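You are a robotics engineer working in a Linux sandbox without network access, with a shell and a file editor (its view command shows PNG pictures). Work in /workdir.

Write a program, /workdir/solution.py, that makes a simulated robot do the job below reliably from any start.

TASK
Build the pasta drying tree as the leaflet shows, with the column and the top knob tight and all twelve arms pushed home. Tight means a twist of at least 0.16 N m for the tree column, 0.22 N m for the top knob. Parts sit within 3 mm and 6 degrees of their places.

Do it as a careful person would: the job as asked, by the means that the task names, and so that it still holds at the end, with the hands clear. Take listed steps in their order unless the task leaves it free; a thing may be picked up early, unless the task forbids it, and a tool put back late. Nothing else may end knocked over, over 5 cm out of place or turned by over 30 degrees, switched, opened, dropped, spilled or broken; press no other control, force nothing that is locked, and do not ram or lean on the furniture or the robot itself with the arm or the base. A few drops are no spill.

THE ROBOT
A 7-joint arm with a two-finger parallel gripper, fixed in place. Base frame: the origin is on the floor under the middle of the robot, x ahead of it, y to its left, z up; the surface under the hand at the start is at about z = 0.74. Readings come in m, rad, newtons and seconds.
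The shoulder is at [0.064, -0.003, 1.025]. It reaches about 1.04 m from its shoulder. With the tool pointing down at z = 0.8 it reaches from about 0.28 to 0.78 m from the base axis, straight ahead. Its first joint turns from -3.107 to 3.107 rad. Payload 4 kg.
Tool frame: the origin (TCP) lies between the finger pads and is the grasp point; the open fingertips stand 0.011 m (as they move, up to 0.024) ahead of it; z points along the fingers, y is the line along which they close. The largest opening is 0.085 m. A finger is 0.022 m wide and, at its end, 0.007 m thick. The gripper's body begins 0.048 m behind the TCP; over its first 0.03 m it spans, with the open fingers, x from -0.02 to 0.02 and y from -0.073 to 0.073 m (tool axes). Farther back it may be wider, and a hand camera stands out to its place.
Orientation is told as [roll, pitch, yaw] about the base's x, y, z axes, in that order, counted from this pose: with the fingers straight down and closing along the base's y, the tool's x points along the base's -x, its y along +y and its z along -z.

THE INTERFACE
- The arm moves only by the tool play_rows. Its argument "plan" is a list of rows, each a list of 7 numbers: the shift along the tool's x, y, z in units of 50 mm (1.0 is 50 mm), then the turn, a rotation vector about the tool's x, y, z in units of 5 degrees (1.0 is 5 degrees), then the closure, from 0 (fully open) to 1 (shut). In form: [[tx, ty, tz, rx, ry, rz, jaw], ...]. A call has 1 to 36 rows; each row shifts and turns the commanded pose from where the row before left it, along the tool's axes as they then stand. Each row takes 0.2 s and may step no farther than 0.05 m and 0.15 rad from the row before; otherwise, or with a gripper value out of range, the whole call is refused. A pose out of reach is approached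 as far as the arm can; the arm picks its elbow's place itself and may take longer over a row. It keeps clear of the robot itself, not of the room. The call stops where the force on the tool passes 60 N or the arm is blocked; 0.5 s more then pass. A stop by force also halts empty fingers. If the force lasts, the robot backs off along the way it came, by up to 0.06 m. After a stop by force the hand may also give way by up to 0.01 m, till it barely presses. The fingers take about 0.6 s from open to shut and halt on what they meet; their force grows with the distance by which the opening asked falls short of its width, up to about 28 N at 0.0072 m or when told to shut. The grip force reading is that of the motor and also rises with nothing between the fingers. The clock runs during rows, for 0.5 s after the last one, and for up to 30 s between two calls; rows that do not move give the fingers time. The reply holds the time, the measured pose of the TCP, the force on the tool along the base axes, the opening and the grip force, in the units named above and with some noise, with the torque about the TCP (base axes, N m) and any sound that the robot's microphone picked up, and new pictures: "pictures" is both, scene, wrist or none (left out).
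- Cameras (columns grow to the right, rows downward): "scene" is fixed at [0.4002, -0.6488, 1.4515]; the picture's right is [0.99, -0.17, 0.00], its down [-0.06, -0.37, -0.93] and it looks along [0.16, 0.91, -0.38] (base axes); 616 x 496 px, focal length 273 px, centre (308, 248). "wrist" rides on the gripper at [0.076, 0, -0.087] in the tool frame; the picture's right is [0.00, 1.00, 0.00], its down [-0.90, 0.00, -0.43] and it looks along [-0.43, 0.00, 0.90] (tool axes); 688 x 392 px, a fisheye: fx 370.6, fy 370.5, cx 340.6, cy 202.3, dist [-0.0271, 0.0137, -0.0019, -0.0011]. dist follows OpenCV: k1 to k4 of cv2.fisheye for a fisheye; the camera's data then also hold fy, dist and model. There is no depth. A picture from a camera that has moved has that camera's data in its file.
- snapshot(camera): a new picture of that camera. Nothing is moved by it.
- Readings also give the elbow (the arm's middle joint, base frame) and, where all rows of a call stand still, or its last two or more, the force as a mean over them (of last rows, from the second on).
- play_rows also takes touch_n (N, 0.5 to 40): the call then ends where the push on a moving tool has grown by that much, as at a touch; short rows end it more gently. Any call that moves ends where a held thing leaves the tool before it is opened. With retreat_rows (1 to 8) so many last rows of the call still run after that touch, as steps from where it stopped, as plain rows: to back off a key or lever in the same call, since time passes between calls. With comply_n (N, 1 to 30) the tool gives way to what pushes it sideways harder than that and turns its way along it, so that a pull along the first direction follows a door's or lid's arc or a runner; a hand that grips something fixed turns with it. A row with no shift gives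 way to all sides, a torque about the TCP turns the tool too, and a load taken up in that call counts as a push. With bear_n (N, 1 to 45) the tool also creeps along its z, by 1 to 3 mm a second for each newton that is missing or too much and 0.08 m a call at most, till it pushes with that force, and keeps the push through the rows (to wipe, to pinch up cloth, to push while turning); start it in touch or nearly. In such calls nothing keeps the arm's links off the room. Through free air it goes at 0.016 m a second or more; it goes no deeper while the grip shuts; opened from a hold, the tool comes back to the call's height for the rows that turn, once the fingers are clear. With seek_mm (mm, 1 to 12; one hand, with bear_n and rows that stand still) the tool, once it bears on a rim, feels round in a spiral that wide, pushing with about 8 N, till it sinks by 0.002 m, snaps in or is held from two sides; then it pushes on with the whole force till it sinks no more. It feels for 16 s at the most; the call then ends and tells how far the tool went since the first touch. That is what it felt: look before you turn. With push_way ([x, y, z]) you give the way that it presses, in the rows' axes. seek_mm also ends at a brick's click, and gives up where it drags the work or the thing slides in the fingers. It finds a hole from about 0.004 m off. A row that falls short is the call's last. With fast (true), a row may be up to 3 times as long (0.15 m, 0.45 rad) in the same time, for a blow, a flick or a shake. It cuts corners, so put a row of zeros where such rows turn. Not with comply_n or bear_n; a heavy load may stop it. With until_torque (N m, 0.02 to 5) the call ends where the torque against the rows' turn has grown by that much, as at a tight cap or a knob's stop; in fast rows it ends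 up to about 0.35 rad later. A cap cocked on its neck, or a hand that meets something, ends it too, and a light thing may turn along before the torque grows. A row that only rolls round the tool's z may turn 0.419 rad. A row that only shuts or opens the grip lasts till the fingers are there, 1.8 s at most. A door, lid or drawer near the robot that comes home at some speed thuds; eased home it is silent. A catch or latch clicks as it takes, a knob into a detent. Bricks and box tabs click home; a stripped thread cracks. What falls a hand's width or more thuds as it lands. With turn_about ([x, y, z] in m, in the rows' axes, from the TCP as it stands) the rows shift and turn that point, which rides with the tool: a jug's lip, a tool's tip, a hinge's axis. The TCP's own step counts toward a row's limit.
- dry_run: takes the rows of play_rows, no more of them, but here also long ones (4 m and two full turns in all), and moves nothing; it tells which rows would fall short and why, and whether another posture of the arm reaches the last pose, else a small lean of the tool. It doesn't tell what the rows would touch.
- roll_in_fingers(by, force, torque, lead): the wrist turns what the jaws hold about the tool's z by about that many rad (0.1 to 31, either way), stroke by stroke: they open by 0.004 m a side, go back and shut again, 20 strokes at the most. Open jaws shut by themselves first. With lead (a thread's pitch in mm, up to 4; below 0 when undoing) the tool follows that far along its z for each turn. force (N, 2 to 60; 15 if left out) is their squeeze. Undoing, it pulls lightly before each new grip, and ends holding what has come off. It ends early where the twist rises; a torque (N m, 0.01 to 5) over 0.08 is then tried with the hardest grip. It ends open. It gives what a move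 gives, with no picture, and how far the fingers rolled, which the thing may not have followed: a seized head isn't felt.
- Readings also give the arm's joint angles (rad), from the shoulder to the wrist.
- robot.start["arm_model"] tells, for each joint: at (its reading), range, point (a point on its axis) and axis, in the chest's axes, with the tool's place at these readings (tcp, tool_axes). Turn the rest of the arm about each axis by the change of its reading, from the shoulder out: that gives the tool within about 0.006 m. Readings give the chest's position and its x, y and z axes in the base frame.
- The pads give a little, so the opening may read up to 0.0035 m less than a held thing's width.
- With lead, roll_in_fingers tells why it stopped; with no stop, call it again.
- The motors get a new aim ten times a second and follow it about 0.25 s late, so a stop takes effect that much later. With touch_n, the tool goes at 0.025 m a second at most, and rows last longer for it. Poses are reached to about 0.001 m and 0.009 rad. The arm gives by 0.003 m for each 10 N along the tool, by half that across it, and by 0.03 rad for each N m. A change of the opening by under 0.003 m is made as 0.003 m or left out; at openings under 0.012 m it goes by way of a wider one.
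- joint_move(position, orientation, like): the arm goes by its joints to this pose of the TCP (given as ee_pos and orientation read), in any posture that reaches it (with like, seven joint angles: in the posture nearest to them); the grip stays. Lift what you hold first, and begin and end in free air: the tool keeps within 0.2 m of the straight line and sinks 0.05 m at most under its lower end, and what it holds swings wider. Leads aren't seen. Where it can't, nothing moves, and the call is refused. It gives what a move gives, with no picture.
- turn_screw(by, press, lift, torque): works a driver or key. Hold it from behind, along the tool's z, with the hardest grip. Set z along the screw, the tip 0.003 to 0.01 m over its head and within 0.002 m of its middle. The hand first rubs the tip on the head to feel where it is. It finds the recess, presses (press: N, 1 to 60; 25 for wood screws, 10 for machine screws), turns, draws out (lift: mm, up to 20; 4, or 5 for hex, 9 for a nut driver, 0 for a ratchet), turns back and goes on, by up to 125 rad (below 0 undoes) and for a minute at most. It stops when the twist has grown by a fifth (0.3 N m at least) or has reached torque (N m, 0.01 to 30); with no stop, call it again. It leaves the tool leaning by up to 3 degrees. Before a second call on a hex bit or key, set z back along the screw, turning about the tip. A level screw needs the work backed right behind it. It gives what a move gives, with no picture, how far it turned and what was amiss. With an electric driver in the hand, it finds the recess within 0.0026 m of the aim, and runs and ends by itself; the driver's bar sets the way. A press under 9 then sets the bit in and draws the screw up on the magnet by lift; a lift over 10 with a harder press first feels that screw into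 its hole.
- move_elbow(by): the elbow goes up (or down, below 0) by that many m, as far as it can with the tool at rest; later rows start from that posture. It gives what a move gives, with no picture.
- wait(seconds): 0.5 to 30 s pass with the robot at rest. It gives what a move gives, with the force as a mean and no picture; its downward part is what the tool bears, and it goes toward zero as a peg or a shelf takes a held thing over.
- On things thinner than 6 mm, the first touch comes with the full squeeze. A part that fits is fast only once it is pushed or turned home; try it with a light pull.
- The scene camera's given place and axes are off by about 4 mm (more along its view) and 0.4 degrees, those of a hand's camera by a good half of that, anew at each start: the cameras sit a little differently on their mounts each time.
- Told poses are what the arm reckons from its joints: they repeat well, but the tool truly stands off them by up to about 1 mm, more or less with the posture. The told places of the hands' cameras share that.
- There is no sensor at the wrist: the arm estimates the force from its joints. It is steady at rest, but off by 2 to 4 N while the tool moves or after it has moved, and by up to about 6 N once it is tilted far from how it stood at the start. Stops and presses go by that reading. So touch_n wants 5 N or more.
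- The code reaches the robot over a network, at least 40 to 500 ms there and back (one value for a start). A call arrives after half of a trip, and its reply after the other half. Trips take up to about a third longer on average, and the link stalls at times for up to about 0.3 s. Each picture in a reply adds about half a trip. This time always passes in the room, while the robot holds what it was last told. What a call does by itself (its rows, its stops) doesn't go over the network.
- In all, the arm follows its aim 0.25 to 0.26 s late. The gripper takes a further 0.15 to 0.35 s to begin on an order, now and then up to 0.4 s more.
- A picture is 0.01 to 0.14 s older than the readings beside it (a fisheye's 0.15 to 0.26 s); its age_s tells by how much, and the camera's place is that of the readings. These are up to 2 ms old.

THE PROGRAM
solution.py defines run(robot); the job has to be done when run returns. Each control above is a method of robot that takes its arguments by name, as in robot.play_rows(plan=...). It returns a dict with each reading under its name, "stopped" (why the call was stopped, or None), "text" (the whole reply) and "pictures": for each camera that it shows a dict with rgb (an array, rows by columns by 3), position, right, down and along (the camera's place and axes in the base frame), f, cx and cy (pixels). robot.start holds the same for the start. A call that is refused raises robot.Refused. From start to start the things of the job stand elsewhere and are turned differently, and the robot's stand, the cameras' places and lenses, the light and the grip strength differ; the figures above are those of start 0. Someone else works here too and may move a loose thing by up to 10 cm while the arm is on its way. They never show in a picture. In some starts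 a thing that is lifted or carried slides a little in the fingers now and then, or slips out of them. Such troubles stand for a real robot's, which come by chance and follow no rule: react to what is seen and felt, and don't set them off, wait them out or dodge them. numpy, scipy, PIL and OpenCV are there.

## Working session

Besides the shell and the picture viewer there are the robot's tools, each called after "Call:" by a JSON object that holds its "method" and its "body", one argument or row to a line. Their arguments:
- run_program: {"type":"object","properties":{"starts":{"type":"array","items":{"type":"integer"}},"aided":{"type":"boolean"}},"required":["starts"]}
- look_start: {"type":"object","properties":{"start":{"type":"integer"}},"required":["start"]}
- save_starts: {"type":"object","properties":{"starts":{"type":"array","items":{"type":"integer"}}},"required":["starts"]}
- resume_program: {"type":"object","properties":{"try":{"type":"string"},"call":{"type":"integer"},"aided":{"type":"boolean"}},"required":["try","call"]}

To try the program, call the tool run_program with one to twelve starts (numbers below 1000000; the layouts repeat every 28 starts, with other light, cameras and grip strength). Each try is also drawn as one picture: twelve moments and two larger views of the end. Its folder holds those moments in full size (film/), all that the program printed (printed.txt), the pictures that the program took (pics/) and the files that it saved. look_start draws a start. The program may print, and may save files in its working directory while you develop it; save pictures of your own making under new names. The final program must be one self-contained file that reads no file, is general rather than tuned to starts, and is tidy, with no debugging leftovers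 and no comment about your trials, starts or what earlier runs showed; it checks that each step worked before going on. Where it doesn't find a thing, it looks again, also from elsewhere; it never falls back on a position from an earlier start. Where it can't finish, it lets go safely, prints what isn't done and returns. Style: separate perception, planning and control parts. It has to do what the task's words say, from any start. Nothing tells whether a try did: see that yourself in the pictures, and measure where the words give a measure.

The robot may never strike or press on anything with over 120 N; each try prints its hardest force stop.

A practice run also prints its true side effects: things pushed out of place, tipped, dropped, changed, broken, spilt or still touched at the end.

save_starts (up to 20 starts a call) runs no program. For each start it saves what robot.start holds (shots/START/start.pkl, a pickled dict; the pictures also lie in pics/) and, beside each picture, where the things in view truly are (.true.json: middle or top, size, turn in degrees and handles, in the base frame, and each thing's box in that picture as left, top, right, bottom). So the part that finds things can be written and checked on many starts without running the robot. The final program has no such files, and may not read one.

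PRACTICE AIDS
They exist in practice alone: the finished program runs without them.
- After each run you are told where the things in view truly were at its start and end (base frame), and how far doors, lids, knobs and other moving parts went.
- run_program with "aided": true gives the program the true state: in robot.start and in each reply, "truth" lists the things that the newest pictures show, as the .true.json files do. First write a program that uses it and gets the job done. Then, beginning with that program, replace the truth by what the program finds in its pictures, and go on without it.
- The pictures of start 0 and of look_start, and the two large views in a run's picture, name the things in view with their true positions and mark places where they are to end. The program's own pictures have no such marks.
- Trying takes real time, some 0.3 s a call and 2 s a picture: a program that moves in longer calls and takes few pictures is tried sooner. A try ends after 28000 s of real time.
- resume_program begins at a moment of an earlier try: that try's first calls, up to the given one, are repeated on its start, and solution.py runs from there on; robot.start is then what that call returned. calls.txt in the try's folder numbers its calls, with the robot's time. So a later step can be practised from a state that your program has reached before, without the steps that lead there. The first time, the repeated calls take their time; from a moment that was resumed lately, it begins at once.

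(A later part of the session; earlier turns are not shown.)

View /workdir/tmp/o.png

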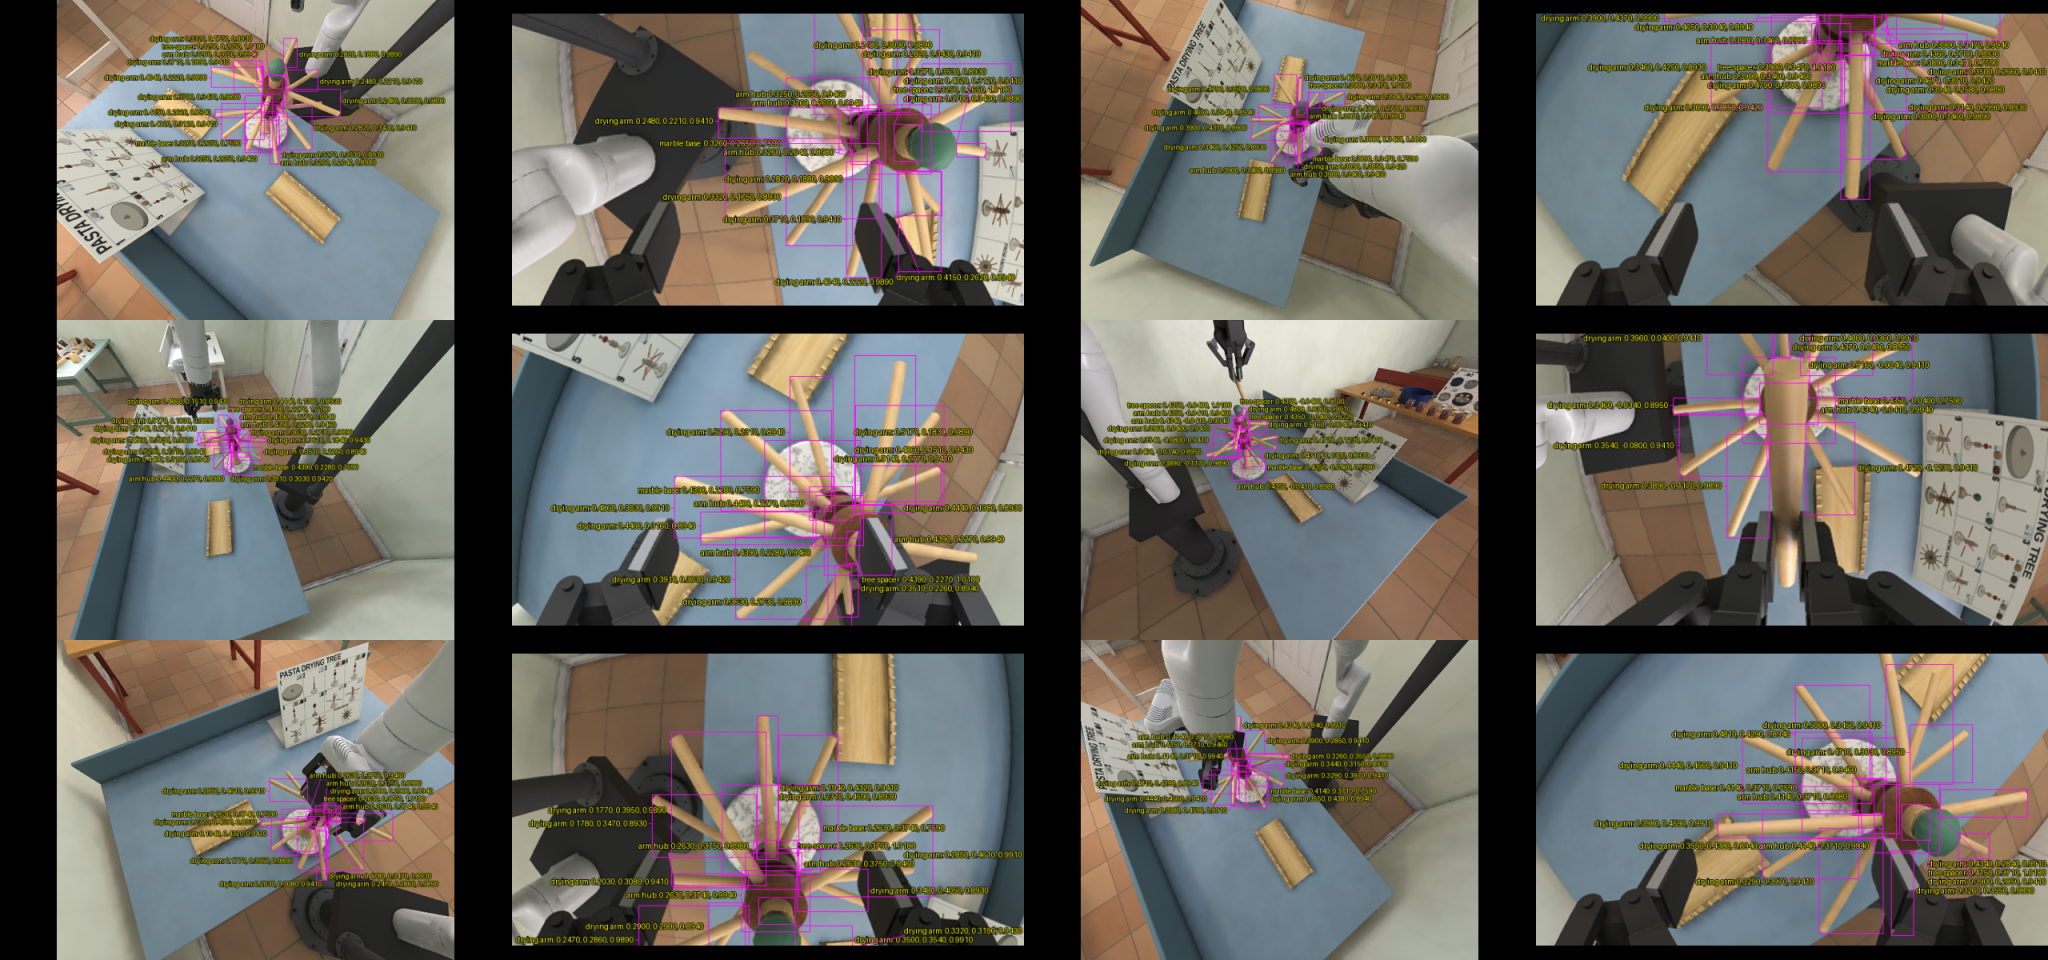

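View /workdir/runs/080_start640/film.png

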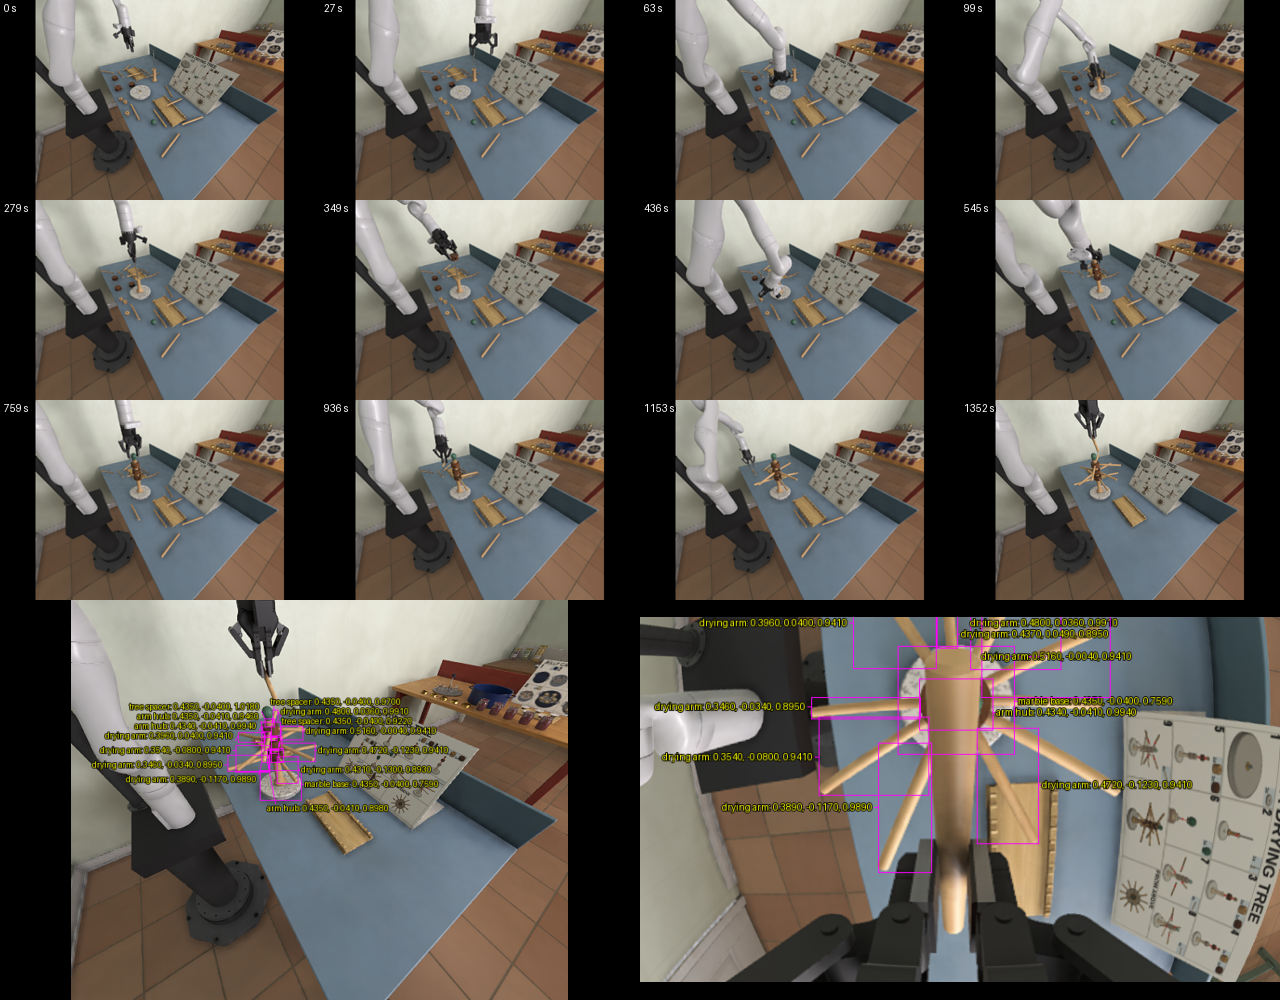

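```bash
cd /workdir; cat src/40_planning.py src/60_control.py
```

```text
# ======================================================================================
# Planning: kinematics, clearances, paths
# ======================================================================================

def finger_spheres(opening):
    """Rows of (x, y, z, radius) in the tool frame that fill the two finger pads."""
    tip, inner = fingertip_reach(opening), opening / 2
    one = [(x, inner + 0.0035, tip - s, 0.0035)
           for s in (0.0035, 0.010, 0.017, 0.024, 0.031) for x in (-0.0078, 0.0, 0.0078)]
    one += [(x, inner + 0.008, tip - s, 0.005) for s in (0.020, 0.030) for x in (-0.005, 0.005)]
    return np.array(one + [(x, -y, z, r) for x, y, z, r in one])


def body_spheres(opening):
    """The same for the finger links, the gripper's body, the cameras and the wrist."""
    tip, inner = fingertip_reach(opening), opening / 2
    one = [(x, inner + 0.008, tip - 0.045, 0.009) for x in (-0.011, 0.011)]
    one += [(x, inner + 0.023, tip - 0.051, 0.009) for x in (-0.006, 0.006)]
    one += [(0, 0.027, -0.066, 0.02), (0, 0.044 + inner / 4, -0.066, 0.02), (0.06, 0.025, -0.14, 0.025)]
    middle = [(0, 0, -0.068, 0.02), (-0.044, 0, -0.088, 0.016), (-0.044, 0, -0.106, 0.016),
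              (0.080, 0, -0.094, 0.024), (0.05, 0, -0.11, 0.014), (0, 0, -0.31, 0.055)]
    middle += [(0, 0, -z, 0.04) for z in (0.115, 0.145, 0.18, 0.22, 0.26)]
    return np.array(one + [(x, -y, z, r) for x, y, z, r in one] + middle)


def hand_spheres(opening):
    """The same for the whole hand, with the space that the fingers sweep as they shut."""
    across = np.linspace(-1, 1, int(opening / 0.012) + 2) * max(opening / 2 - 0.003, 0)
    swept = [(0, y, fingertip_reach(2 * abs(y)) - s, 0.01) for y in across for s in (0.01, 0.028)]
    return np.vstack([finger_spheres(opening), swept, body_spheres(opening)])


def clearance(pts, radii, obstacles):
    """For each set of spheres the smallest gap to the obstacles; gaps over 5 cm are not told apart."""
    gap = np.full(len(pts), 0.05)
    centres = pts.mean(1)
    spans = (np.linalg.norm(pts - centres[:, None], axis=-1) + radii).max(1)
    for shape in obstacles:
        near = shape.distance(centres) - spans < gap
        if near.any():
            gap[near] = np.minimum(gap[near], (shape.distance(pts[near]) - radii).min(-1))
    return gap


class Kinematics:
    """The arm with its elbow as high as the robot's mast lets it be.

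    A posture is the bearing of the wrist, the pitch of the upper arm before it swings aside, and joints 4 to 7.
    """

    LOW = np.array([-2.9, -0.6, 0.16, -2.4, 0.35, -2.95])
    HIGH = np.array([2.9, 1.7, 2.47, 2.4, 2.0, 2.95])
    LINK_RADIUS, ELBOW_PLAY, MAX_SWING = 0.055, 0.04, 0.95
    MAST = Box(upright((-0.055, 0.169, 1.1)), np.array([0.028, 0.028, 0.5]))
    HEAD = Box(upright((-0.02, 0.18, 1.53)), np.array([0.07, 0.06, 0.065]))
    UPPER_ROOM, FORE_ROOM = 0.06, 0.1       # how far from the mast's axis the links pass

    def __init__(self, start):
        model = start["arm_model"]
        point = np.array(model["point"])
        chest, axes = np.array(start["chest position"]), np.array(start["chest axes"])
        self.shoulder = chest + np.array([point[0, 0], point[0, 1], point[1, 2]]) @ axes
        self.upper = np.linalg.norm(point[3] - point[1])
        self.fore = np.linalg.norm(point[5] - point[3])
        self.hand = np.linalg.norm(np.array(model["tcp"]) - point[5])

    def rise(self, q4):
        """The angle between the upper arm and the line from shoulder to wrist."""
        return np.arctan2(self.fore * np.sin(q4), self.upper + self.fore * np.cos(q4))

    def swing(self, q):
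        """How far the elbow swings to the right, about the line to the wrist, for both links to pass the mast."""
        swing = np.zeros(q.shape[:-1])
        if np.all(q[..., 0] < np.pi / 2):
            return swing
        rise = self.rise(q[..., 2])
        line = about(2, q[..., 0]) @ about(1, q[..., 1] + rise)
        along, radius = self.upper * np.cos(rise), self.upper * np.sin(rise) + 1e-6
        wrist = self.shoulder + (along + self.fore * np.cos(q[..., 2] - rise))[..., None] * line[..., 2]
        for end, side, room in ((self.shoulder, -1, self.UPPER_ROOM), (wrist, 1, self.FORE_ROOM)):
            graze = np.arcsin(np.minimum(room / level_distance(self.MAST.pose.p, end), 1))
            normal = heading(bearing(self.MAST.pose.p - end) + side * (graze + np.pi / 2))
            x, y, z = (dot(normal, line[..., i]) for i in range(3))
            share = (dot(normal, end - self.shoulder) - along * z) / (radius * np.hypot(x, y))
            needed = np.arctan2(-y, -x) - np.arccos(np.clip(share, -1, 1)) + np.maximum(share - 1, 0)
            swing = np.maximum(swing, needed * (side * z > 0) * (q[..., 0] > np.pi / 2))
        return swing

    def link_axes(self, q):
        """The axes of the upper arm and of the forearm."""
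        rise = self.rise(q[..., 2])
        upper = about(2, q[..., 0]) @ about(1, q[..., 1] + rise) @ about(2, self.swing(q)) @ about(1, -rise)
        return upper, upper @ about(1, q[..., 2])

    def inverse(self, poses):
        d = poses.p - self.hand * poses.R[..., 2] - self.shoulder
        out = np.hypot(d[..., 0], d[..., 1])
        bend = (out ** 2 + d[..., 2] ** 2 - self.upper ** 2 - self.fore ** 2) / (2 * self.upper * self.fore)
        q4 = np.arccos(np.clip(bend, -1, 1))
        q = np.stack([bearing(d), np.arctan2(out, d[..., 2]) - self.rise(q4), q4], -1)
        m = np.swapaxes(self.link_axes(q)[1], -1, -2) @ poses.R @ about(2, np.pi)
        q5 = -np.arctan2(m[..., 1, 2], m[..., 0, 2])
        q6 = np.arccos(np.clip(m[..., 2, 2], -1, 1))
        q7 = -np.arctan2(m[..., 2, 1], -m[..., 2, 0])
        return np.concatenate([q, np.stack([q5, q6, q7], -1)], -1)

    def forward(self, q):
        """Elbow, wrist and tool pose."""
        upper, fore = self.link_axes(q)
        R = fore @ about(2, -q[..., 3]) @ about(1, q[..., 4]) @ about(2, np.pi - q[..., 5])
        elbow = self.shoulder + self.upper * upper[..., 2]
        wrist = elbow + self.fore * fore[..., 2]
        return elbow, wrist, Pose(wrist + self.hand * R[..., 2], R)

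    def margin(self, q):
        """How far the posture is from the nearest end of a working range."""
        return np.minimum(np.minimum(q - self.LOW, self.HIGH - q).min(-1), (self.MAX_SWING - self.swing(q)) / 2)

    def link_clearance(self, q, obstacles):
        elbow, wrist, _ = self.forward(q)
        fore, upper = np.arange(6) / 6, np.array([0.15, 0.3, 0.45])
        pts = [elbow + t * (wrist - elbow) for t in fore] + [elbow + t * (self.shoulder - elbow) for t in upper]
        return clearance(np.stack(pts, -2), self.LINK_RADIUS + self.ELBOW_PLAY * (1 - np.r_[fore, upper]), obstacles)

    def gaps(self, q, spheres, obstacles):
        """The least room between the arm with these spheres on its tool, the obstacles and itself."""
        elbow, _, poses = self.forward(q)
        pts, upper = carried(poses, spheres), (elbow - self.shoulder)[:, None]
        along = np.clip(dot(pts - self.shoulder, upper) / self.upper ** 2, 0, 1)
        own = np.linalg.norm(pts - self.shoulder - along[..., None] * upper, axis=-1) - spheres[:, 3] - self.LINK_RADIUS
        return np.min([own.min(1), clearance(pts, spheres[:, 3], obstacles + [self.MAST, self.HEAD]),
                       self.link_clearance(q, obstacles), 0.2 * (self.MAX_SWING - self.swing(q))], 0)

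    def bearing_of(self, point):
        return bearing(np.asarray(point) - self.shoulder)

    def range_of(self, point):
        return level_distance(point, self.shoulder)


class RoadMap:
    """Finds a path between two postures that is straight in joint space from corner to corner."""

    MARGINS = ((0.045, 0.25), (0.02, 0.2), (0.008, 0.04))   # the room wanted, and how fast it grows from the ends
    EFFORT = np.array([1.6, 1.6, 1.2, 1.0, 1.0, 1.0])
    MAX_CHECKS = 500

    def __init__(self, kinematics, q_from, q_to, spheres, obstacles):
        self.kin, self.spheres, self.obstacles = kinematics, spheres, obstacles
        self.nodes = np.array([q_from, q_to])
        self.end_gaps = self.kin.gaps(self.nodes, spheres, obstacles)
        self.end_places = carried(self.kin.forward(self.nodes)[2], spheres[::8])
        self.edges = {}

    def legs(self, wary):
        """Dense stacks of tool poses from corner to corner, or None; only if wary is the widest margin tried."""
        chain, tiers = [0, 1], range(0 if wary else 1, len(self.MARGINS))
        if not self.clear(0, 1, tiers[0]):
            self.nodes = np.vstack([self.nodes, self.candidates()])
            chain = next(filter(None, map(self.search, tiers)), None)
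        return chain and [self.kin.forward(self.between(a, b, 0.01))[2] for a, b in zip(chain, chain[1:])]

    def candidates(self):
        """Postures beside both ends, and ones above the direct way that are drawn in or upright."""
        ends, found = self.nodes[:2], []
        poses = self.kin.forward(ends)[2]
        for way, distance in itertools.product(itertools.product((-1, 0, 1), (-1, 0, 1), (-1, 0)), (0.04, 0.11)):
            for rise in (0, distance):
                found.append(self.postures(poses.shifted(distance * poses.R @ unit(way) + rise * UP), ends))
        line = np.linspace(*ends, 5)
        poses = self.kin.forward(line)[2]
        righting = turn_matrix(unit(np.cross(poses.axis, -UP)) * np.arccos(np.clip(-poses.axis[:, 2:], -1, 1)))
        for rise, inward, R in itertools.product(
                (0.03, 0.08, 0.15, 0.23, 0.32, 0.42), (0.0, 0.08, 0.17, 0.28, -0.08), (poses.R, righting @ poses.R)):
            found.append(self.postures(Pose(poses.p + rise * UP - inward * heading(line[:, 0]), R), line))
        q = np.vstack(found)
        q = np.vstack([q, q + np.random.default_rng(0).normal(0, (0.25, 0.15, 0.15, 0.3, 0.3, 0.8), q.shape)])
        return q[self.kin.margin(q) >= 0]

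    def postures(self, poses, like):
        q = self.kin.inverse(poses)
        q[:, 5] = np.clip(like[:, 5] + wrap(q[:, 5] - like[:, 5]), self.kin.LOW[5], self.kin.HIGH[5])
        return q

    def free(self, q):
        """For each of the margins, which of the postures keep it."""
        places = carried(self.kin.forward(q)[2], self.spheres[::8])
        travel = np.linalg.norm(places[:, None] - self.end_places, axis=-1).mean(-1)
        gaps = self.kin.gaps(q, self.spheres, self.obstacles)
        return [gaps >= np.minimum(room, (self.end_gaps - 0.001 + growth * travel).min(1))
                for room, growth in self.MARGINS]

    def between(self, a, b, step):
        one, other = self.nodes[[a, b]]
        return np.linspace(one, other, int(np.abs(other - one).max() / step) + 2)

    def clear(self, a, b, tier):
        edge = min(a, b), max(a, b)
        if edge not in self.edges:
            self.edges[edge] = [free.all() for free in self.free(self.between(a, b, 0.035))]
        return self.edges[edge][tier]

    def search(self, tier):
        """Grows a tree of nodes from each end, short detours first, until the two meet."""
        cost = np.linalg.norm((self.nodes[:, None] - self.nodes) * self.EFFORT, axis=-1)
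        free, trees = self.free(self.nodes)[tier], ({0: None}, {1: None})
        order = [node for node in np.argsort(cost[0] + cost[1]) if free[node] and node > 1]
        limit = len(self.edges) + self.MAX_CHECKS
        for node in [1] + order[:30] + order[::7] + order:
            for end, tree in enumerate(trees):
                if node not in tree:
                    near = sorted(tree, key=lambda other: cost[node, other])[:2] + [end]
                    tree.update(itertools.islice(((node, other) for other in near if self.clear(node, other, tier)), 1))
            if node in trees[0] and node in trees[1]:
                return self.shortened(self.branch(trees[0], node)[::-1] + self.branch(trees[1], node)[1:], tier)
            if len(self.edges) > limit:
                break
        return None

    @staticmethod
    def branch(tree, node):
        chain = [node]
        while tree[chain[-1]] is not None:
            chain.append(tree[chain[-1]])
        return chain

    def shortened(self, chain, tier):
        kept = chain[:1]
        while kept[-1] != chain[-1]:
            kept.append(next(node for node in chain[::-1] if self.clear(kept[-1], node, tier)))
        return kept


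# ======================================================================================
# Control: rows for the arm and the fingers
# ======================================================================================

class Arm:
    """Turns poses and paths into rows, and keeps the latest readings and what is in the hand."""

    SHIFT_UNIT, TURN_UNIT, MAX_ROWS = 0.05, np.radians(5), 36

    def __init__(self, robot):
        self.robot = robot
        self.kin = Kinematics(robot.start)
        self.closure, self.held = 0.0, None
        self.read(robot.start)
        self.aim = self.pose

    def read(self, reply):
        self.reply = reply
        self.pose = Pose(np.array(reply["ee_pos"]),
                         Rotation.from_euler("xyz", reply["orientation"]).as_matrix() @ TOOL_DOWN)
        self.opening = reply["width"]
        self.force = np.array(reply.get("mean force", reply["force"]))

    def call(self, control, **arguments):
        try:
            self.read(getattr(self.robot, control)(**arguments))
        except self.robot.Refused as refusal:
            raise Trouble(f"the robot refused {control}: {refusal}") from refusal
        return self.reply["stopped"]

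    def posture(self):
        """The elbow-up posture for the present pose, on the winding that the wrist really has."""
        q = self.kin.inverse(self.pose)
        roll = self.reply["joint angles"][6]
        q[5] = roll + wrap(q[5] - roll)
        return q

    def load(self):
        return self.held.part(self.pose)

    def spheres(self, opening=None):
        """Spheres round the hand, opened to this width if that is wider, and round what it holds."""
        hand = hand_spheres(max(self.opening, opening or 0.0))
        return np.vstack([hand, self.held.spheres()]) if self.held else hand

    def grips(self, kind):
        """Whether the fingers are as far apart as a part of this kind is wide."""
        return -0.005 < self.opening - kind.grip_width < 0.0022

    def play(self, poses, **options):
        """Steps the commanded pose through the poses; returns why it stopped early, or None."""
        poses = self.line(self.aim, poses[0], 0.049, 0.148) + poses[1:]
        for first in range(0, len(poses), self.MAX_ROWS):
            aims = [self.aim, *poses[first:first + self.MAX_ROWS]]
            rows = [np.r_[one.local(other.p) / self.SHIFT_UNIT, turn_vector(one.R.T @ other.R) / self.TURN_UNIT,
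                          self.closure].tolist() for one, other in itertools.pairwise(aims)]
            stop = self.call("play_rows", plan=rows, **options)
            shift, turn = aims[-1].gap(self.pose)
            stop = stop or (FELL_SHORT if shift > 0.015 or turn > 0.05 else None)
            self.aim = self.pose if stop else aims[-1]
            if self.held and (self.opening < 0.004 or "left the tool" in (stop or "")):
                kind, self.held = self.held.kind, None
                raise Lost(f"the {kind.name} has left the fingers")
            if stop:
                return stop
        return None

    def line(self, start, goal, step=0.04, turn=0.13):
        """Poses along the straight line, at most one step apart."""
        shift, angle = start.gap(goal)
        count = int(max(1, np.ceil(shift / step), np.ceil(angle / turn)))
        return [start.towards(goal, (i + 1) / count) for i in range(count)]

    def push(self, goal, step=0.003, **options):
        """Goes straight towards a goal at which something may be in the way."""
        return self.play(self.line(self.aim, goal, step) + [goal], **options)

    def move(self, goal, step=0.02):
        """Goes straight to a goal through free air."""
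        if stop := self.play(self.line(self.aim, goal, step) + [goal]):
            raise Trouble(f"a straight move was stopped: {stop}")
        self.settle()

    def settle(self):
        """In free air, takes the measured pose as a hint of where the commanded one really is."""
        self.aim = self.aim.towards(self.pose, 0.6)

    def travel(self, goal, obstacles, opening=None):
        """Goes to the goal round the obstacles.

        Empty fingers take on the opening on the way, or at the goal if the start is too narrow for that.
        """
        opening = None if self.held else opening
        if self.kin.margin(self.kin.inverse(goal)) < -0.06:
            raise NoWay("a pose is out of reach")
        self.face_forwards(obstacles)
        narrow = self.kin.gaps(self.posture()[None], self.spheres(opening), obstacles)[0] < 0.002
        self.route(goal, obstacles, None if narrow else opening)
        if opening and narrow:
            trace("   opens late")
            self.grip(opening)

    def route(self, goal, obstacles, opening=None):
        """Plans and follows a path to the goal, and anew from where the arm falls short.

        A held arm, which swings far out if it slips, gets more room.
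        """
        spheres, wary = self.spheres(opening), self.held and self.held.kind is ARM
        for _ in range(3):
            self.keep_elbow_up()
            legs = RoadMap(self.kin, self.posture(), self.kin.inverse(goal), spheres, obstacles).legs(wary)
            if legs is None:
                raise NoWay("there is no clear path to a pose")
            if opening:
                self.closure = self.closure_for(opening)
            stop = self.follow(self.paced(legs, goal), obstacles)
            if stop not in (None, FELL_SHORT):
                raise Lost(f"something is in the robot's way ({stop})")
            if self.pose.gap(goal)[0] < 0.008 and stop is None:
                return
        raise NoWay("the arm fell short of a pose")

    def face_forwards(self, obstacles):
        """Turns the first joint round if it faces away from the hand, where it would soon come to its end.

        That is done with the upper arm upright, so that the hand stays where it is.
        """
        q, joints = self.posture(), self.reply["joint angles"]
        if abs(joints[0] - q[0]) > 1.8 and abs(joints[1]) > 0.2:
            q[1:5] = 0.0, 1.35, 0.0, np.pi - 1.35
            self.route(self.kin.forward(q)[2], obstacles)
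            self.call("move_elbow", by=0.3)
            trace("   facing", np.array(self.reply["joint angles"]) * 100, self.pose.p * 1e3)
            self.call("joint_move", position=self.reply["ee_pos"], orientation=self.reply["orientation"],
                      like=np.insert(q, 2, 0.0).tolist())
            trace("   faced", np.array(self.reply["joint angles"]) * 100, self.pose.p * 1e3)
            self.aim = self.pose

    def follow(self, poses, obstacles):
        """Plays a path; where the arm's links pass near something, in short stretches with the elbow kept up."""
        postures = self.kin.inverse(stack(poses))
        tight = self.kin.link_clearance(postures, obstacles).min() < 0.045
        for stretch in np.array_split(np.arange(len(poses)), -(-len(poses) // 7) if tight else 1):
            if stop := self.play([poses[i] for i in stretch]):
                return stop
            self.settle()
            self.keep_elbow_up(self.kin.ELBOW_PLAY if tight else 0.08)
        return None

    def paced(self, legs, goal):
        """Row poses along dense legs, with a rest at each corner and at half speed where the elbow passes the mast."""
        poses = []
        for leg in legs:
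            shifts = np.linalg.norm(np.diff(leg.p, axis=0), axis=1) / 0.04
            turns = np.linalg.norm(turn_vector(leg.R[1:] @ np.swapaxes(leg.R[:-1], 1, 2)), axis=1) / 0.13
            by_mast = self.kin.swing(self.kin.inverse(leg[1:])) > 0.1
            effort = np.r_[0, np.cumsum(np.maximum(shifts, turns) * (1 + by_mast))]
            for mark in np.linspace(0, effort[-1], int(np.ceil(effort[-1])) + 1)[1:]:
                index = np.interp(mark, effort, np.arange(len(effort)))
                low = min(int(index), len(effort) - 2)
                pose = leg[low].towards(leg[low + 1], index - low)
                poses += self.line(poses[-1] if poses else self.aim, pose, 0.049, 0.148)
            poses += poses[-1:]
        return poses[:-1] + self.line(poses[-1] if poses else self.aim, goal) + [goal]

    def keep_elbow_up(self, slack=0.08):
        """Paths are planned for the elbow at its highest, but it drifts aside as the arm moves."""
        if np.linalg.norm(self.kin.forward(self.posture())[0] - self.reply["elbow"]) > slack:
            self.call("move_elbow", by=0.3)
            self.settle()

    @staticmethod
    def closure_for(opening):
        return float(np.clip(1 - opening / MAX_OPENING, 0, 1))

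    def grip(self, opening):
        self.closure = self.closure_for(opening)
        self.play([self.aim])

    def roll(self, angle, torque):
        """Rolls what is between the fingers down a thread, or up; returns how far, and why it stopped or None."""
        lead = float(np.copysign(1000 * THREAD_PITCH, angle))
        stop = self.call("roll_in_fingers", by=angle, force=20, torque=torque, lead=lead)
        self.aim, self.closure = self.pose, self.closure_for(self.opening)
        trace("rolled", angle, torque, self.reply["fingers rolled"], stop, self.pose.p)
        return self.reply["fingers rolled"], stop

    def picture(self):
        """A picture of the hand camera, taken once the arm is at rest."""
        self.play([self.aim], pictures="wrist")
        return self.reply["pictures"]["wrist"]
```

```bash
cd /workdir; cat src/50_grasps.py
```

```text
# ======================================================================================
# Planning: grasps
# ======================================================================================

def grasp(kind, lean, out, level, camera_high=False):
    """The tool's pose in a part's frame, with the wrist leaning from the part's z towards its x.

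    The middle of the fingertips stands at x = out and z = level.
    """
    axes = tool_axes(0.0, lean) @ about(2, np.pi * camera_high)
    return holding(fingertip_reach(kind.grip_width) * UP, (out, 0, level), axes)


def arm_grasps():
    """Grasps across an arm; the best are near its middle and let the hand camera see its tip."""
    for tilt, level, bite, high in itertools.product(
            (-0.6, -0.45, -0.3, -0.2, -0.1, 0.0, 0.15, 0.3, 0.45, 0.6), (0.08, 0.095, 0.11, 0.125, 0.145),
            (0.0045, 0.009), (True, False)):
        pose = grasp(ARM, np.pi / 2 + tilt, PAD_WIDTH / 2 * abs(np.sin(tilt)) - bite, level, high)
        to_tip = pose.inverse().p - CAMERA_PLACE
        blind = not 0 < np.arctan2(-to_tip[0], to_tip[2]) < CAMERA_REACH
        yield pose, 0.8 * abs(tilt + 0.2) + 4 * (level - 0.08) + 0.5 * blind + 0.1 * (not high) + 0.05 * (bite < 0.005)


def column_grasps():
    for lean, level in itertools.product((0.7, 0.85, 1.05, 1.3), (0.055, 0.07)):
        yield grasp(COLUMN, lean, -0.009, level), 0.3 * abs(lean - 0.85) + 3 * abs(level - 0.07)


def knob_grasps():
    """Grasps of the knob's ball; the ones from the neck's side serve to turn over a knob that rests on its ball."""
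    for lean, high in itertools.product((0.0, 0.25, 0.5, 0.8, 1.1, 2.2, 2.45), (False, True)):
        level = KNOB_CENTRE - 0.012 * np.cos(lean) + 0.003 * np.sin(lean)
        yield grasp(KNOB, lean, -0.008 * np.sin(lean), level, high), 0.5 * lean + 0.05 * high


def ring_grasps(kind):
    """Grasps of a hub or spacer; leaning ones keep the gripper's body off the rod."""
    for lean, depth, high in itertools.product((0.0, 0.35, 0.65, 0.8, 0.95), (0.009, 0.004), (False, True)):
        pose = grasp(kind, lean, -depth * np.sin(lean), 0.004 + PAD_WIDTH / 2 * np.sin(lean), high)
        yield pose, 0.5 * abs(lean - 0.8) + 0.1 * (depth < 0.005) + 0.3 * high


@functools.cache
def grasp_choices(kind):
    """A stack of grasps for this kind of part, and how much each is disliked."""
    makers = {ARM: arm_grasps, COLUMN: column_grasps, KNOB: knob_grasps}
    poses, costs = zip(*(makers[kind]() if kind in makers else ring_grasps(kind)))
    grasps, body = stack(poses), body_spheres(kind.grip_width)
    free = clearance(carried(grasps, body), body[:, 3], [Part(kind, upright(np.zeros(3)))]) > 0.002
    return grasps[free], np.array(costs)[free]


def open_width(kind, swivel=0.0):
    """The opening with which the fingers come up to a part, which may lie askew between them."""
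    return kind.grip_width + (0.014 if kind is ARM else 0.022) + 0.03 * abs(swivel)


def swivelled(tools, angle):
    """The tool poses turned about the vertical through the shut fingertips."""
    turn, tip = about(2, angle), fingertip_reach(ARM.grip_width) * tools.axis
    return Pose(tools.p + tip - tip @ turn.T, turn @ tools.R)


def turned_frames(pose, rolls):
    """The pose turned about its z: all round if it stands, else by the rolls from x up."""
    if abs(pose.axis[2]) > 0.7:
        return pose @ spin(np.radians(np.arange(0, 360, 15)))
    return Pose(pose.p, axes_along(pose.axis)) @ spin(np.pi + np.array(rolls))


@dataclass
class Target:
    """A place for a part: its pose there, and the straight way in as the shift back out."""
    pose: Pose
    way_out: np.ndarray
    keyed: bool = False     # only quarter turns about its z are alike


@dataclass
class Pick:
    part: Part
    frame: Pose             # the part's pose once it is held, turned or reversed so that the grasp applies
    grasp: Pose
    opening: float
    score: float

    @property
    def tool(self):
        return self.frame @ self.grasp

    def spun(self, turn):
        """The same pick with the part's frame turned about its z."""
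        return replace(self, frame=self.frame @ spin(turn), grasp=spin(-turn) @ self.grasp)


@dataclass
class Held:
    """A part in the hand, with the tool's pose in its frame."""
    kind: Kind
    grasp: Pose

    def part(self, tool):
        return Part(self.kind, tool @ self.grasp.inverse())

    def spheres(self):
        return self.part(upright(np.zeros(3))).spheres()


class GraspPlanner:
    """Rates tool poses: an ease of 1 is comfortable, one of 0 or less is not possible."""

    BACK_OFF, LIFT, RETREAT, GOOD_PICK = 0.08, 0.06, 0.05, 1.3
    PICK_ROLLS = (0, -0.1, 0.1, -0.2, 0.2, -0.4, 0.4)
    PLACE_ROLLS = (0, -0.25, 0.25, -0.5, 0.5, -0.8, 0.8)
    SWIVELS = (-0.3, 0.3, -0.6, 0.6)

    def __init__(self, kinematics, scene):
        self.kin, self.scene = kinematics, scene

    def ease(self, stations, without=()):
        """The least ease over the stations, which are pairs of a stack of poses and an opening."""
        shape = stations[0][0].p.shape[:-1]
        flat = [Pose(poses.p.reshape(-1, 3), np.broadcast_to(poses.R, shape + (3, 3)).reshape(-1, 3, 3))
                for poses, _ in stations]
        postures = [self.kin.inverse(poses) for poses in flat]
        ease = np.minimum(1, np.min([self.kin.margin(q) for q in postures], 0) / 0.25)
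        ease[(np.ptp([q[:, 5] for q in postures], axis=0) > np.pi) | (flat[0].axis[:, 2] > 0)] = -1
        grounds, uprights = self.scene.grounds(), self.scene.uprights(*without)
        for poses, q, (_, opening) in zip(flat, postures, stations):
            alive = np.flatnonzero(ease > 0)
            if len(alive):
                fingers = finger_spheres(opening)
                pts = carried(poses[alive], fingers)
                ease[alive] = np.min([
                    ease[alive],
                    (clearance(pts, fingers[:, 3], grounds) - 0.0005) / 0.001,
                    (clearance(pts, fingers[:, 3], uprights) - 0.001) / 0.005,
                    (self.kin.gaps(q[alive], body_spheres(opening), grounds + uprights) - 0.003) / 0.012], 0)
        return ease.reshape(shape)

    def pick_ease(self, part, poses, swivel=0.0):
        wide, shut = open_width(part.kind, swivel), part.kind.grip_width
        return self.ease([(poses, shut), (poses, wide), (poses.advanced(-0.03), wide),
                          (poses.advanced(-self.BACK_OFF), wide), (poses.shifted(self.LIFT * UP), shut)], [part])

    def place_ease(self, kind, target, poses):
        wide, shut = open_width(kind), kind.grip_width
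        ease = self.ease([(poses, wide), (poses.shifted(target.way_out), shut),
                          (poses.shifted(target.way_out / 2), shut), (poses.advanced(-self.RETREAT), wide)])
        spheres = Part(kind, target.pose.shifted(target.way_out)).spheres()
        room = clearance(spheres[None, :, :3], spheres[:, 3], self.scene.fixtures())[0]
        return np.minimum(ease, (room - 0.003) / 0.02)

    def placing_table(self, kind, targets, among=slice(None)):
        """For each grasp the ease of the best target; a keyed part may turn out to have any yaw."""
        grasps, best = grasp_choices(kind)[0][among], []
        for target in targets:
            ease = self.place_ease(kind, target, turned_frames(target.pose, self.PLACE_ROLLS)[None] @ grasps[:, None])
            best.append(ease.reshape(len(ease), 4, -1).max(1).min(1) if target.keyed else ease.max(1))
        return np.max(best, 0)

    @staticmethod
    def pick_frames(part, rolls):
        """All the poses of a loose part that are alike."""
        ends = [part.pose] + ([part.reversed()] if part.kind.reversible and not part.standing else [])
        return stack([frame for end in ends for frame in turned_frames(end, rolls)])

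    def best_pick(self, part, placing, posture):
        """The best pick of the part, given the ease of placing it with each grasp; or None.

        An arm that cannot be taken as it lies is taken askew, so that the closing fingers swivel it.
        """
        pick = self.swivelling_pick(part, placing, posture, 0.0)
        if pick or part.kind is not ARM:
            return pick
        picks = [self.swivelling_pick(part, placing, posture, swivel) for swivel in self.SWIVELS]
        return max(filter(None, picks), key=lambda pick: pick.score, default=None)

    def swivelling_pick(self, part, placing, posture, swivel):
        square = np.abs(grasp_choices(part.kind)[0].axis[:, 2]) < 0.22     # else the fingers ride over it
        useful = np.flatnonzero((placing > 0) & (square | (swivel == 0)))
        if not len(useful):
            return None
        grasps, costs = (values[useful, None] for values in grasp_choices(part.kind))
        straight = self.pick_frames(part, self.PICK_ROLLS)[None] @ grasps
        poses = swivelled(straight, swivel)
        ease, later, roll = self.pick_ease(part, poses, swivel), placing[useful, None], self.kin.inverse(poses)[..., 5]
        for angle in (swivel / 2, swivel) if swivel else ():
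            ease[self.room(part, swivelled(straight, angle) @ grasps.inverse()) < 0] = -1
        score = np.minimum(ease, later) + 0.3 * (ease + later) - costs - 1.5 * abs(swivel)
        score -= 0.01 * np.abs(roll - posture[5]) + 0.5 * np.abs(poses.R[..., 2, 1])
        best = np.unravel_index(np.argmax(np.where(ease > 0, score, -np.inf)), score.shape)
        if ease[best] <= 0:
            return None
        hold = grasps[best[0], 0]
        return Pick(part, poses[best] @ hold.inverse(), hold, open_width(part.kind, swivel), float(score[best]))

    def room(self, part, frames):
        """How much room the loose part would have in these poses."""
        spheres = Part(part.kind, upright(np.zeros(3))).spheres()
        pts = carried(frames, spheres).reshape(-1, len(spheres), 3) + 0.002 * UP
        room = clearance(pts, spheres[:, 3], self.scene.obstacles(part)[1:] + [self.scene.near_edge()])
        return room.reshape(frames.p.shape[:-1])

    def any_pick(self, part):
        """The best pick of the part, whatever is to be done with it; or None."""
        return self.best_pick(part, np.ones(len(grasp_choices(part.kind)[1])), np.zeros(6))

    def cornered(self, part):
        """Whether the part could not be picked up even if all other loose parts were gone."""
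        return GraspPlanner(self.kin, replace(self.scene, loose=[])).any_pick(part) is None

    def next_pick(self, kind, placing, posture):
        """The pick to do next: an easy one of a part that was seen well; the tree's surroundings first."""
        def appeal(part):
            from_tree = level_distance(part.middle, self.scene.base.middle)
            return 2 * min(self.scene.trust(part), 0.6) - 3 * min(from_tree, 0.36) - 3 * self.covered(part)

        best, best_merit = None, -np.inf
        for part in sorted(self.scene.of_kind(kind), key=appeal, reverse=True):
            if appeal(part) + self.GOOD_PICK <= best_merit:
                break
            pick = self.best_pick(part, placing, posture)
            if pick and (merit := appeal(part) + min(pick.score, self.GOOD_PICK)) > best_merit:
                best, best_merit = pick, merit
        return best

    def covered(self, part):
        """Whether another loose part lies across this one."""
        spheres = part.spheres()
        others = [other for other in self.scene.loose if other is not part and other.middle[2] > part.middle[2]]
        return clearance(spheres[None, :, :3] + 0.012 * UP, spheres[:, 3], others)[0] < -0.003

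    def placings(self, held, targets, posture):
        """Pairs of a target and the pose in which the held part can be brought there, best first."""
        options = []
        for target in targets:
            quarters = target.pose @ spin(np.arange(4) * np.pi / 2)
            frames = quarters if target.keyed else turned_frames(target.pose, self.PLACE_ROLLS)
            poses = frames @ held.grasp
            ease = self.place_ease(held.kind, target, poses)
            score = ease - 0.02 * np.abs(self.kin.inverse(poses)[:, 5] - posture[5]) - 0.6 * (1 + poses.axis[:, 2])
            options += [(score[i], target, frames[i]) for i in np.flatnonzero(ease > 0)]
        return [option[1:] for option in sorted(options, key=lambda option: -option[0])]

    def mounted_grip(self, part, grasps, costs, posture, turn=0.0):
        """The best frame and grasp for taking hold of a mounted part and turning it by this angle."""
        frames, holds = turned_frames(part.pose, self.PLACE_ROLLS)[None], grasps[:, None]
        stations = [((frames @ spin(angle) @ holds).advanced(back), open_width(part.kind))
                    for angle in {0.0, turn / 2, turn} for back in (0, -self.RETREAT)]
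        ease, poses = self.ease(stations, [part]), frames @ holds
        score = ease - 0.03 * np.abs(self.kin.inverse(poses)[..., 5] - posture[5]) - np.array(costs)[:, None]
        score -= 0.0 if part.standing else 0.5 * np.abs(self.PLACE_ROLLS)
        hold, frame = np.unravel_index(np.argmax(np.where(ease > 0, score, -np.inf)), ease.shape)
        if ease[hold, frame] <= 0:
            raise NoWay(f"there is no room to take hold of the {part.kind.name}")
        return frames[0, frame], grasps[hold]

    def free_places(self, kind, near, on_side=False):
        """Targets a little above the bare table for putting a part aside, the nearest to a point first."""
        table, options = self.scene.table, []
        grid = np.meshgrid(*(np.arange(0.06 - h, h - 0.05, 0.03) for h in table.half[:2]), [SET_DOWN_GAP])
        spots = table.pose.world(np.stack(grid, -1).reshape(-1, 3))
        spots = spots[np.abs(self.kin.range_of(spots) - 0.5) < 0.2]
        obstacles = self.scene.uprights() + self.scene.racks + [self.scene.near_edge()]
        rests = [Part(kind, upright(np.zeros(3)))]
        if on_side or kind is ARM:
            rests = [lying(kind, np.zeros(3), yaw) for yaw in np.arange(8) * np.pi / 4]
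        for rest in rests:
            spheres = rest.spheres()
            pts = spots[:, None] + spheres[:, :3]
            room = np.minimum(clearance(pts, spheres[:, 3], obstacles), self.scene.base.distance(pts).min(1) - 0.1)
            options += [(level_distance(spot, near) - 12 * gap, Target(rest.pose.shifted(spot), self.LIFT * UP))
                        for spot, gap in zip(spots[room > 0.015], room[room > 0.015])]
        options.sort(key=lambda option: option[0])
        return [target for _, target in options[:30:3] + options[30::max(1, len(options) // 20)]]

    def best_viewpoints(self, poses, costs, spheres, posture):
        """Those of the poses at which there is room for the hand with these spheres, best first."""
        q = self.kin.inverse(poses)
        gaps = self.kin.gaps(q, spheres, self.scene.obstacles())
        ease = np.minimum(self.kin.margin(q) / 0.15, (gaps - 0.012) / 0.02)
        order = np.argsort(costs - np.minimum(ease, 1) + 0.03 * np.abs(q[:, 5] - posture[5]))
        return [poses[i] for i in order if ease[i] > 0]

    def first_hub_yaw(self):
        """The yaw of the bottom hub at which the hardest of the twelve arms is easiest to fit."""
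        costs = grasp_choices(ARM)[1]
        among = np.flatnonzero(costs < 1.3)[::2]

        def quality(hole):
            ease = self.placing_table(ARM, [hole_target(hole)], among)
            return np.max(np.where(ease > 0, ease - costs[among], -3))

        def merit(yaw):
            seats = [upright(self.scene.on_axis(stack_height(i)), yaw + i * HUB_STAGGER) for i in range(3)]
            qualities = [quality(hole) for seat in seats for hole in hole_poses(seat)]
            return min(qualities) + np.mean(qualities)

        return max(np.radians(np.arange(0, 90, 10)), key=merit)


@dataclass
class Push:
    """The fingertips meet a part at this point and set out this way, along an arc of this length and turn."""
    point: np.ndarray
    way: np.ndarray
    length: float
    turn: float = 0.0

    def travel(self, share):
        """How far the point has come after this share of the push."""
        angle = share * self.turn
        return share * self.length * np.sinc(angle / (2 * np.pi)) * about(2, angle / 2) @ self.way

    def outcome(self, part, share=1.0):
        return replace(part, pose=part.pose.turned(self.point, share * self.turn * UP).shifted(self.travel(share)))


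class ShovePlanner:
    """Plans how the shut fingers push a part over the ground, out of a corner or into reach."""

    RUN_UP, LIFT, LEVER, STUCK = 0.007, 0.05, 0.055, -2.0

    def __init__(self, planner, part):
        self.planner, self.part = planner, part
        marks = np.arange(-0.006, 0.0061, 0.001)
        nudges = np.array(list(itertools.product(marks, marks, [0.0])))
        room = np.minimum(planner.room(part, stack([part.pose.shifted(nudge) for nudge in nudges])), 0)
        best = np.argmax(room - 0.2 * np.linalg.norm(nudges, axis=1))
        self.nudge, self.least_room = nudges[best], room[best] - 0.001

    def pushes(self):
        """Pushes on the side of the part; if it lies, longer ones on its ends; on an arm, ones that swing it."""
        part, kind = self.part, self.part.kind
        for eighth in range(0, 8, 1 if part.standing else 2):
            way = heading(bearing(part.pose.R[:, 0 if part.standing else 2]) + eighth * np.pi / 4)
            on_end = not part.standing and eighth % 4 == 0
            reach = kind.length / 2 * part.pose.axis * (1 - eighth / 2) if on_end else kind.radius * way
            for length in (0.03, 0.06, 0.09, 0.12, 0.16, 0.21)[:None if on_end else 3]:
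                yield Push(part.middle - reach, way, length)
            if kind is ARM and not on_end:
                for end, length in itertools.product((-1, 1), (0.03, 0.05, 0.08)):
                    lever = end * self.LEVER * part.pose.axis
                    turn = np.copysign(length / np.hypot(self.LEVER, kind.length / 2), np.cross(lever, way)[2])
                    yield Push(part.middle - reach + lever, way, length, turn)

    def passable(self, push):
        """Whether the part gets no deeper into anything; nudge takes it out of what it leans on."""
        poses = stack([push.outcome(self.part, share).pose.shifted(self.nudge) for share in np.linspace(0.1, 1, 10)])
        return self.planner.room(self.part, poses).min() > self.least_room

    def after(self, push):
        """The planner for the scene as the push would leave it."""
        scene, moved = self.planner.scene, push.outcome(self.part)
        loose = [moved if part is self.part else part for part in scene.loose]
        return ShovePlanner(GraspPlanner(self.planner.kin, replace(scene, loose=loose)), moved)

    def merit(self):
        """How easy the part is to pick up; if it cannot be, less than STUCK by how far the wrist has to reach."""
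        if pick := self.planner.any_pick(self.part):
            return np.clip(pick.score, -1, 0.8)
        wrists = self.part.middle + np.outer((-0.23, 0.23), self.part.pose.axis)
        return self.STUCK - 3 * self.planner.kin.range_of(wrists).min()

    def touching(self, push):
        """Tool poses in which the shut fingertips touch the part, and their costs; flat and centred is best."""
        part, point, way, poses, costs = self.part, push.point, push.way, [], []
        fingers, side = finger_spheres(0.0), np.cross(UP, way)
        ground = part.pose.p[2] if part.standing else max(TABLE_Z, point[2] - part.kind.radius)
        for lean, eighth, quarter in itertools.product((0.0, 0.25, 0.5, 0.8, 1.1), range(8), range(4)):
            R = tool_axes(bearing(way) + eighth * np.pi / 4, lean) @ about(2, quarter * np.pi / 2)
            pts = fingers[:, :3] @ R.T
            tip = pts[pts[:, 2] < pts[:, 2].min() + 0.006]
            place = at_height(point - ((tip @ way).max() + 0.0035) * way, ground + 0.006 - tip[:, 2].min())
            left, right = (tip @ side).max() + 0.001, (tip @ side).min() - 0.001
            poses += [Pose(place - aside * side, R) for aside in ((left + right) / 2, left, right)]
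            overhang = max(-R[:, 2] @ way, 0)
            costs += [0.1 * lean + 0.6 * overhang + 0.8 * (eighth % 2) + edge for edge in (0.0, 0.4, 0.4)]
        poses, hand = stack(poses), np.vstack([fingers, body_spheres(0.0)])
        free = clearance(carried(poses, hand) - self.RUN_UP * way, hand[:, 3], [part]) > 0.003
        return poses[free], np.array(costs)[free]

    def path(self, push):
        """The tool's poses for a push: above its start, at its start, from the touch on; None if there is no room."""
        start = -self.RUN_UP * push.way
        steps = [start + self.LIFT * UP, start] + [0.003 * push.way + push.travel(s) for s in np.linspace(0, 1, 5)]
        leaving = [steps[-1] - 0.004 * push.way + rise * UP for rise in (0, self.LIFT)]
        poses, costs = self.touching(push)
        ease = self.planner.ease([(poses.shifted(self.nudge + step), 0.0) for step in steps + leaving], [self.part])
        best = poses[np.argmax(np.where(ease > 0, ease - costs, -np.inf))]
        return [best.shifted(step) for step in steps] if ease.max() > 0 else None

    def options(self):
        """The pushes for which there is room, best first, each with its path and the merit that it leads to."""
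        rated = [(push, self.after(push).merit()) for push in self.pushes() if self.passable(push)]
        for push, merit in sorted(rated, key=lambda pair: 2 * pair[0].length - pair[1]):
            if path := self.path(push):
                yield push, path, merit

    def one_push_frees(self):
        best = next(self.options(), None)
        return best is not None and best[2] > self.STUCK

    def plan(self):
        """A push with its path: one that frees the part, by itself or with a second one, or else one that helps."""
        helpful, now = [], self.merit()
        for push, path, merit in self.options():
            if merit > self.STUCK or self.after(push).one_push_frees():
                return push, path
            if merit > now + 0.03:
                helpful.append((push, path))
        if helpful:
            return helpful[0]
        raise Lost(f"the {self.part.kind.name} lies where it can neither be picked up nor pushed away")


def hole_target(hole):
    return Target(hole, 0.03 * hole.axis)


def aimed_at(point, side, slant, distance, down, across=0.0):
    """The tool pose whose camera sees the point from this side, so far off the vertical and from so far.

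    The line of sight lies by the angles down and across off the tool's z.
    """
    ray = about(1, -down) @ about(0, -across) @ UP
    lean = np.arccos(min(np.cos(slant) / np.cos(across), 0.9999)) - down
    return holding(CAMERA_PLACE + distance * ray, point, tool_axes(side - bearing(-tool_axes(0.0, lean) @ ray), lean))


def search_offsets(first, second, count):
    """Shifts by whole multiples of two steps, from the middle outwards."""
    cells = sorted(itertools.product(range(-3, 4), repeat=2), key=lambda cell: (np.hypot(cell[0], 1.2 * cell[1]), cell))
    return [a * first + b * second for a, b in cells[:count]]
```

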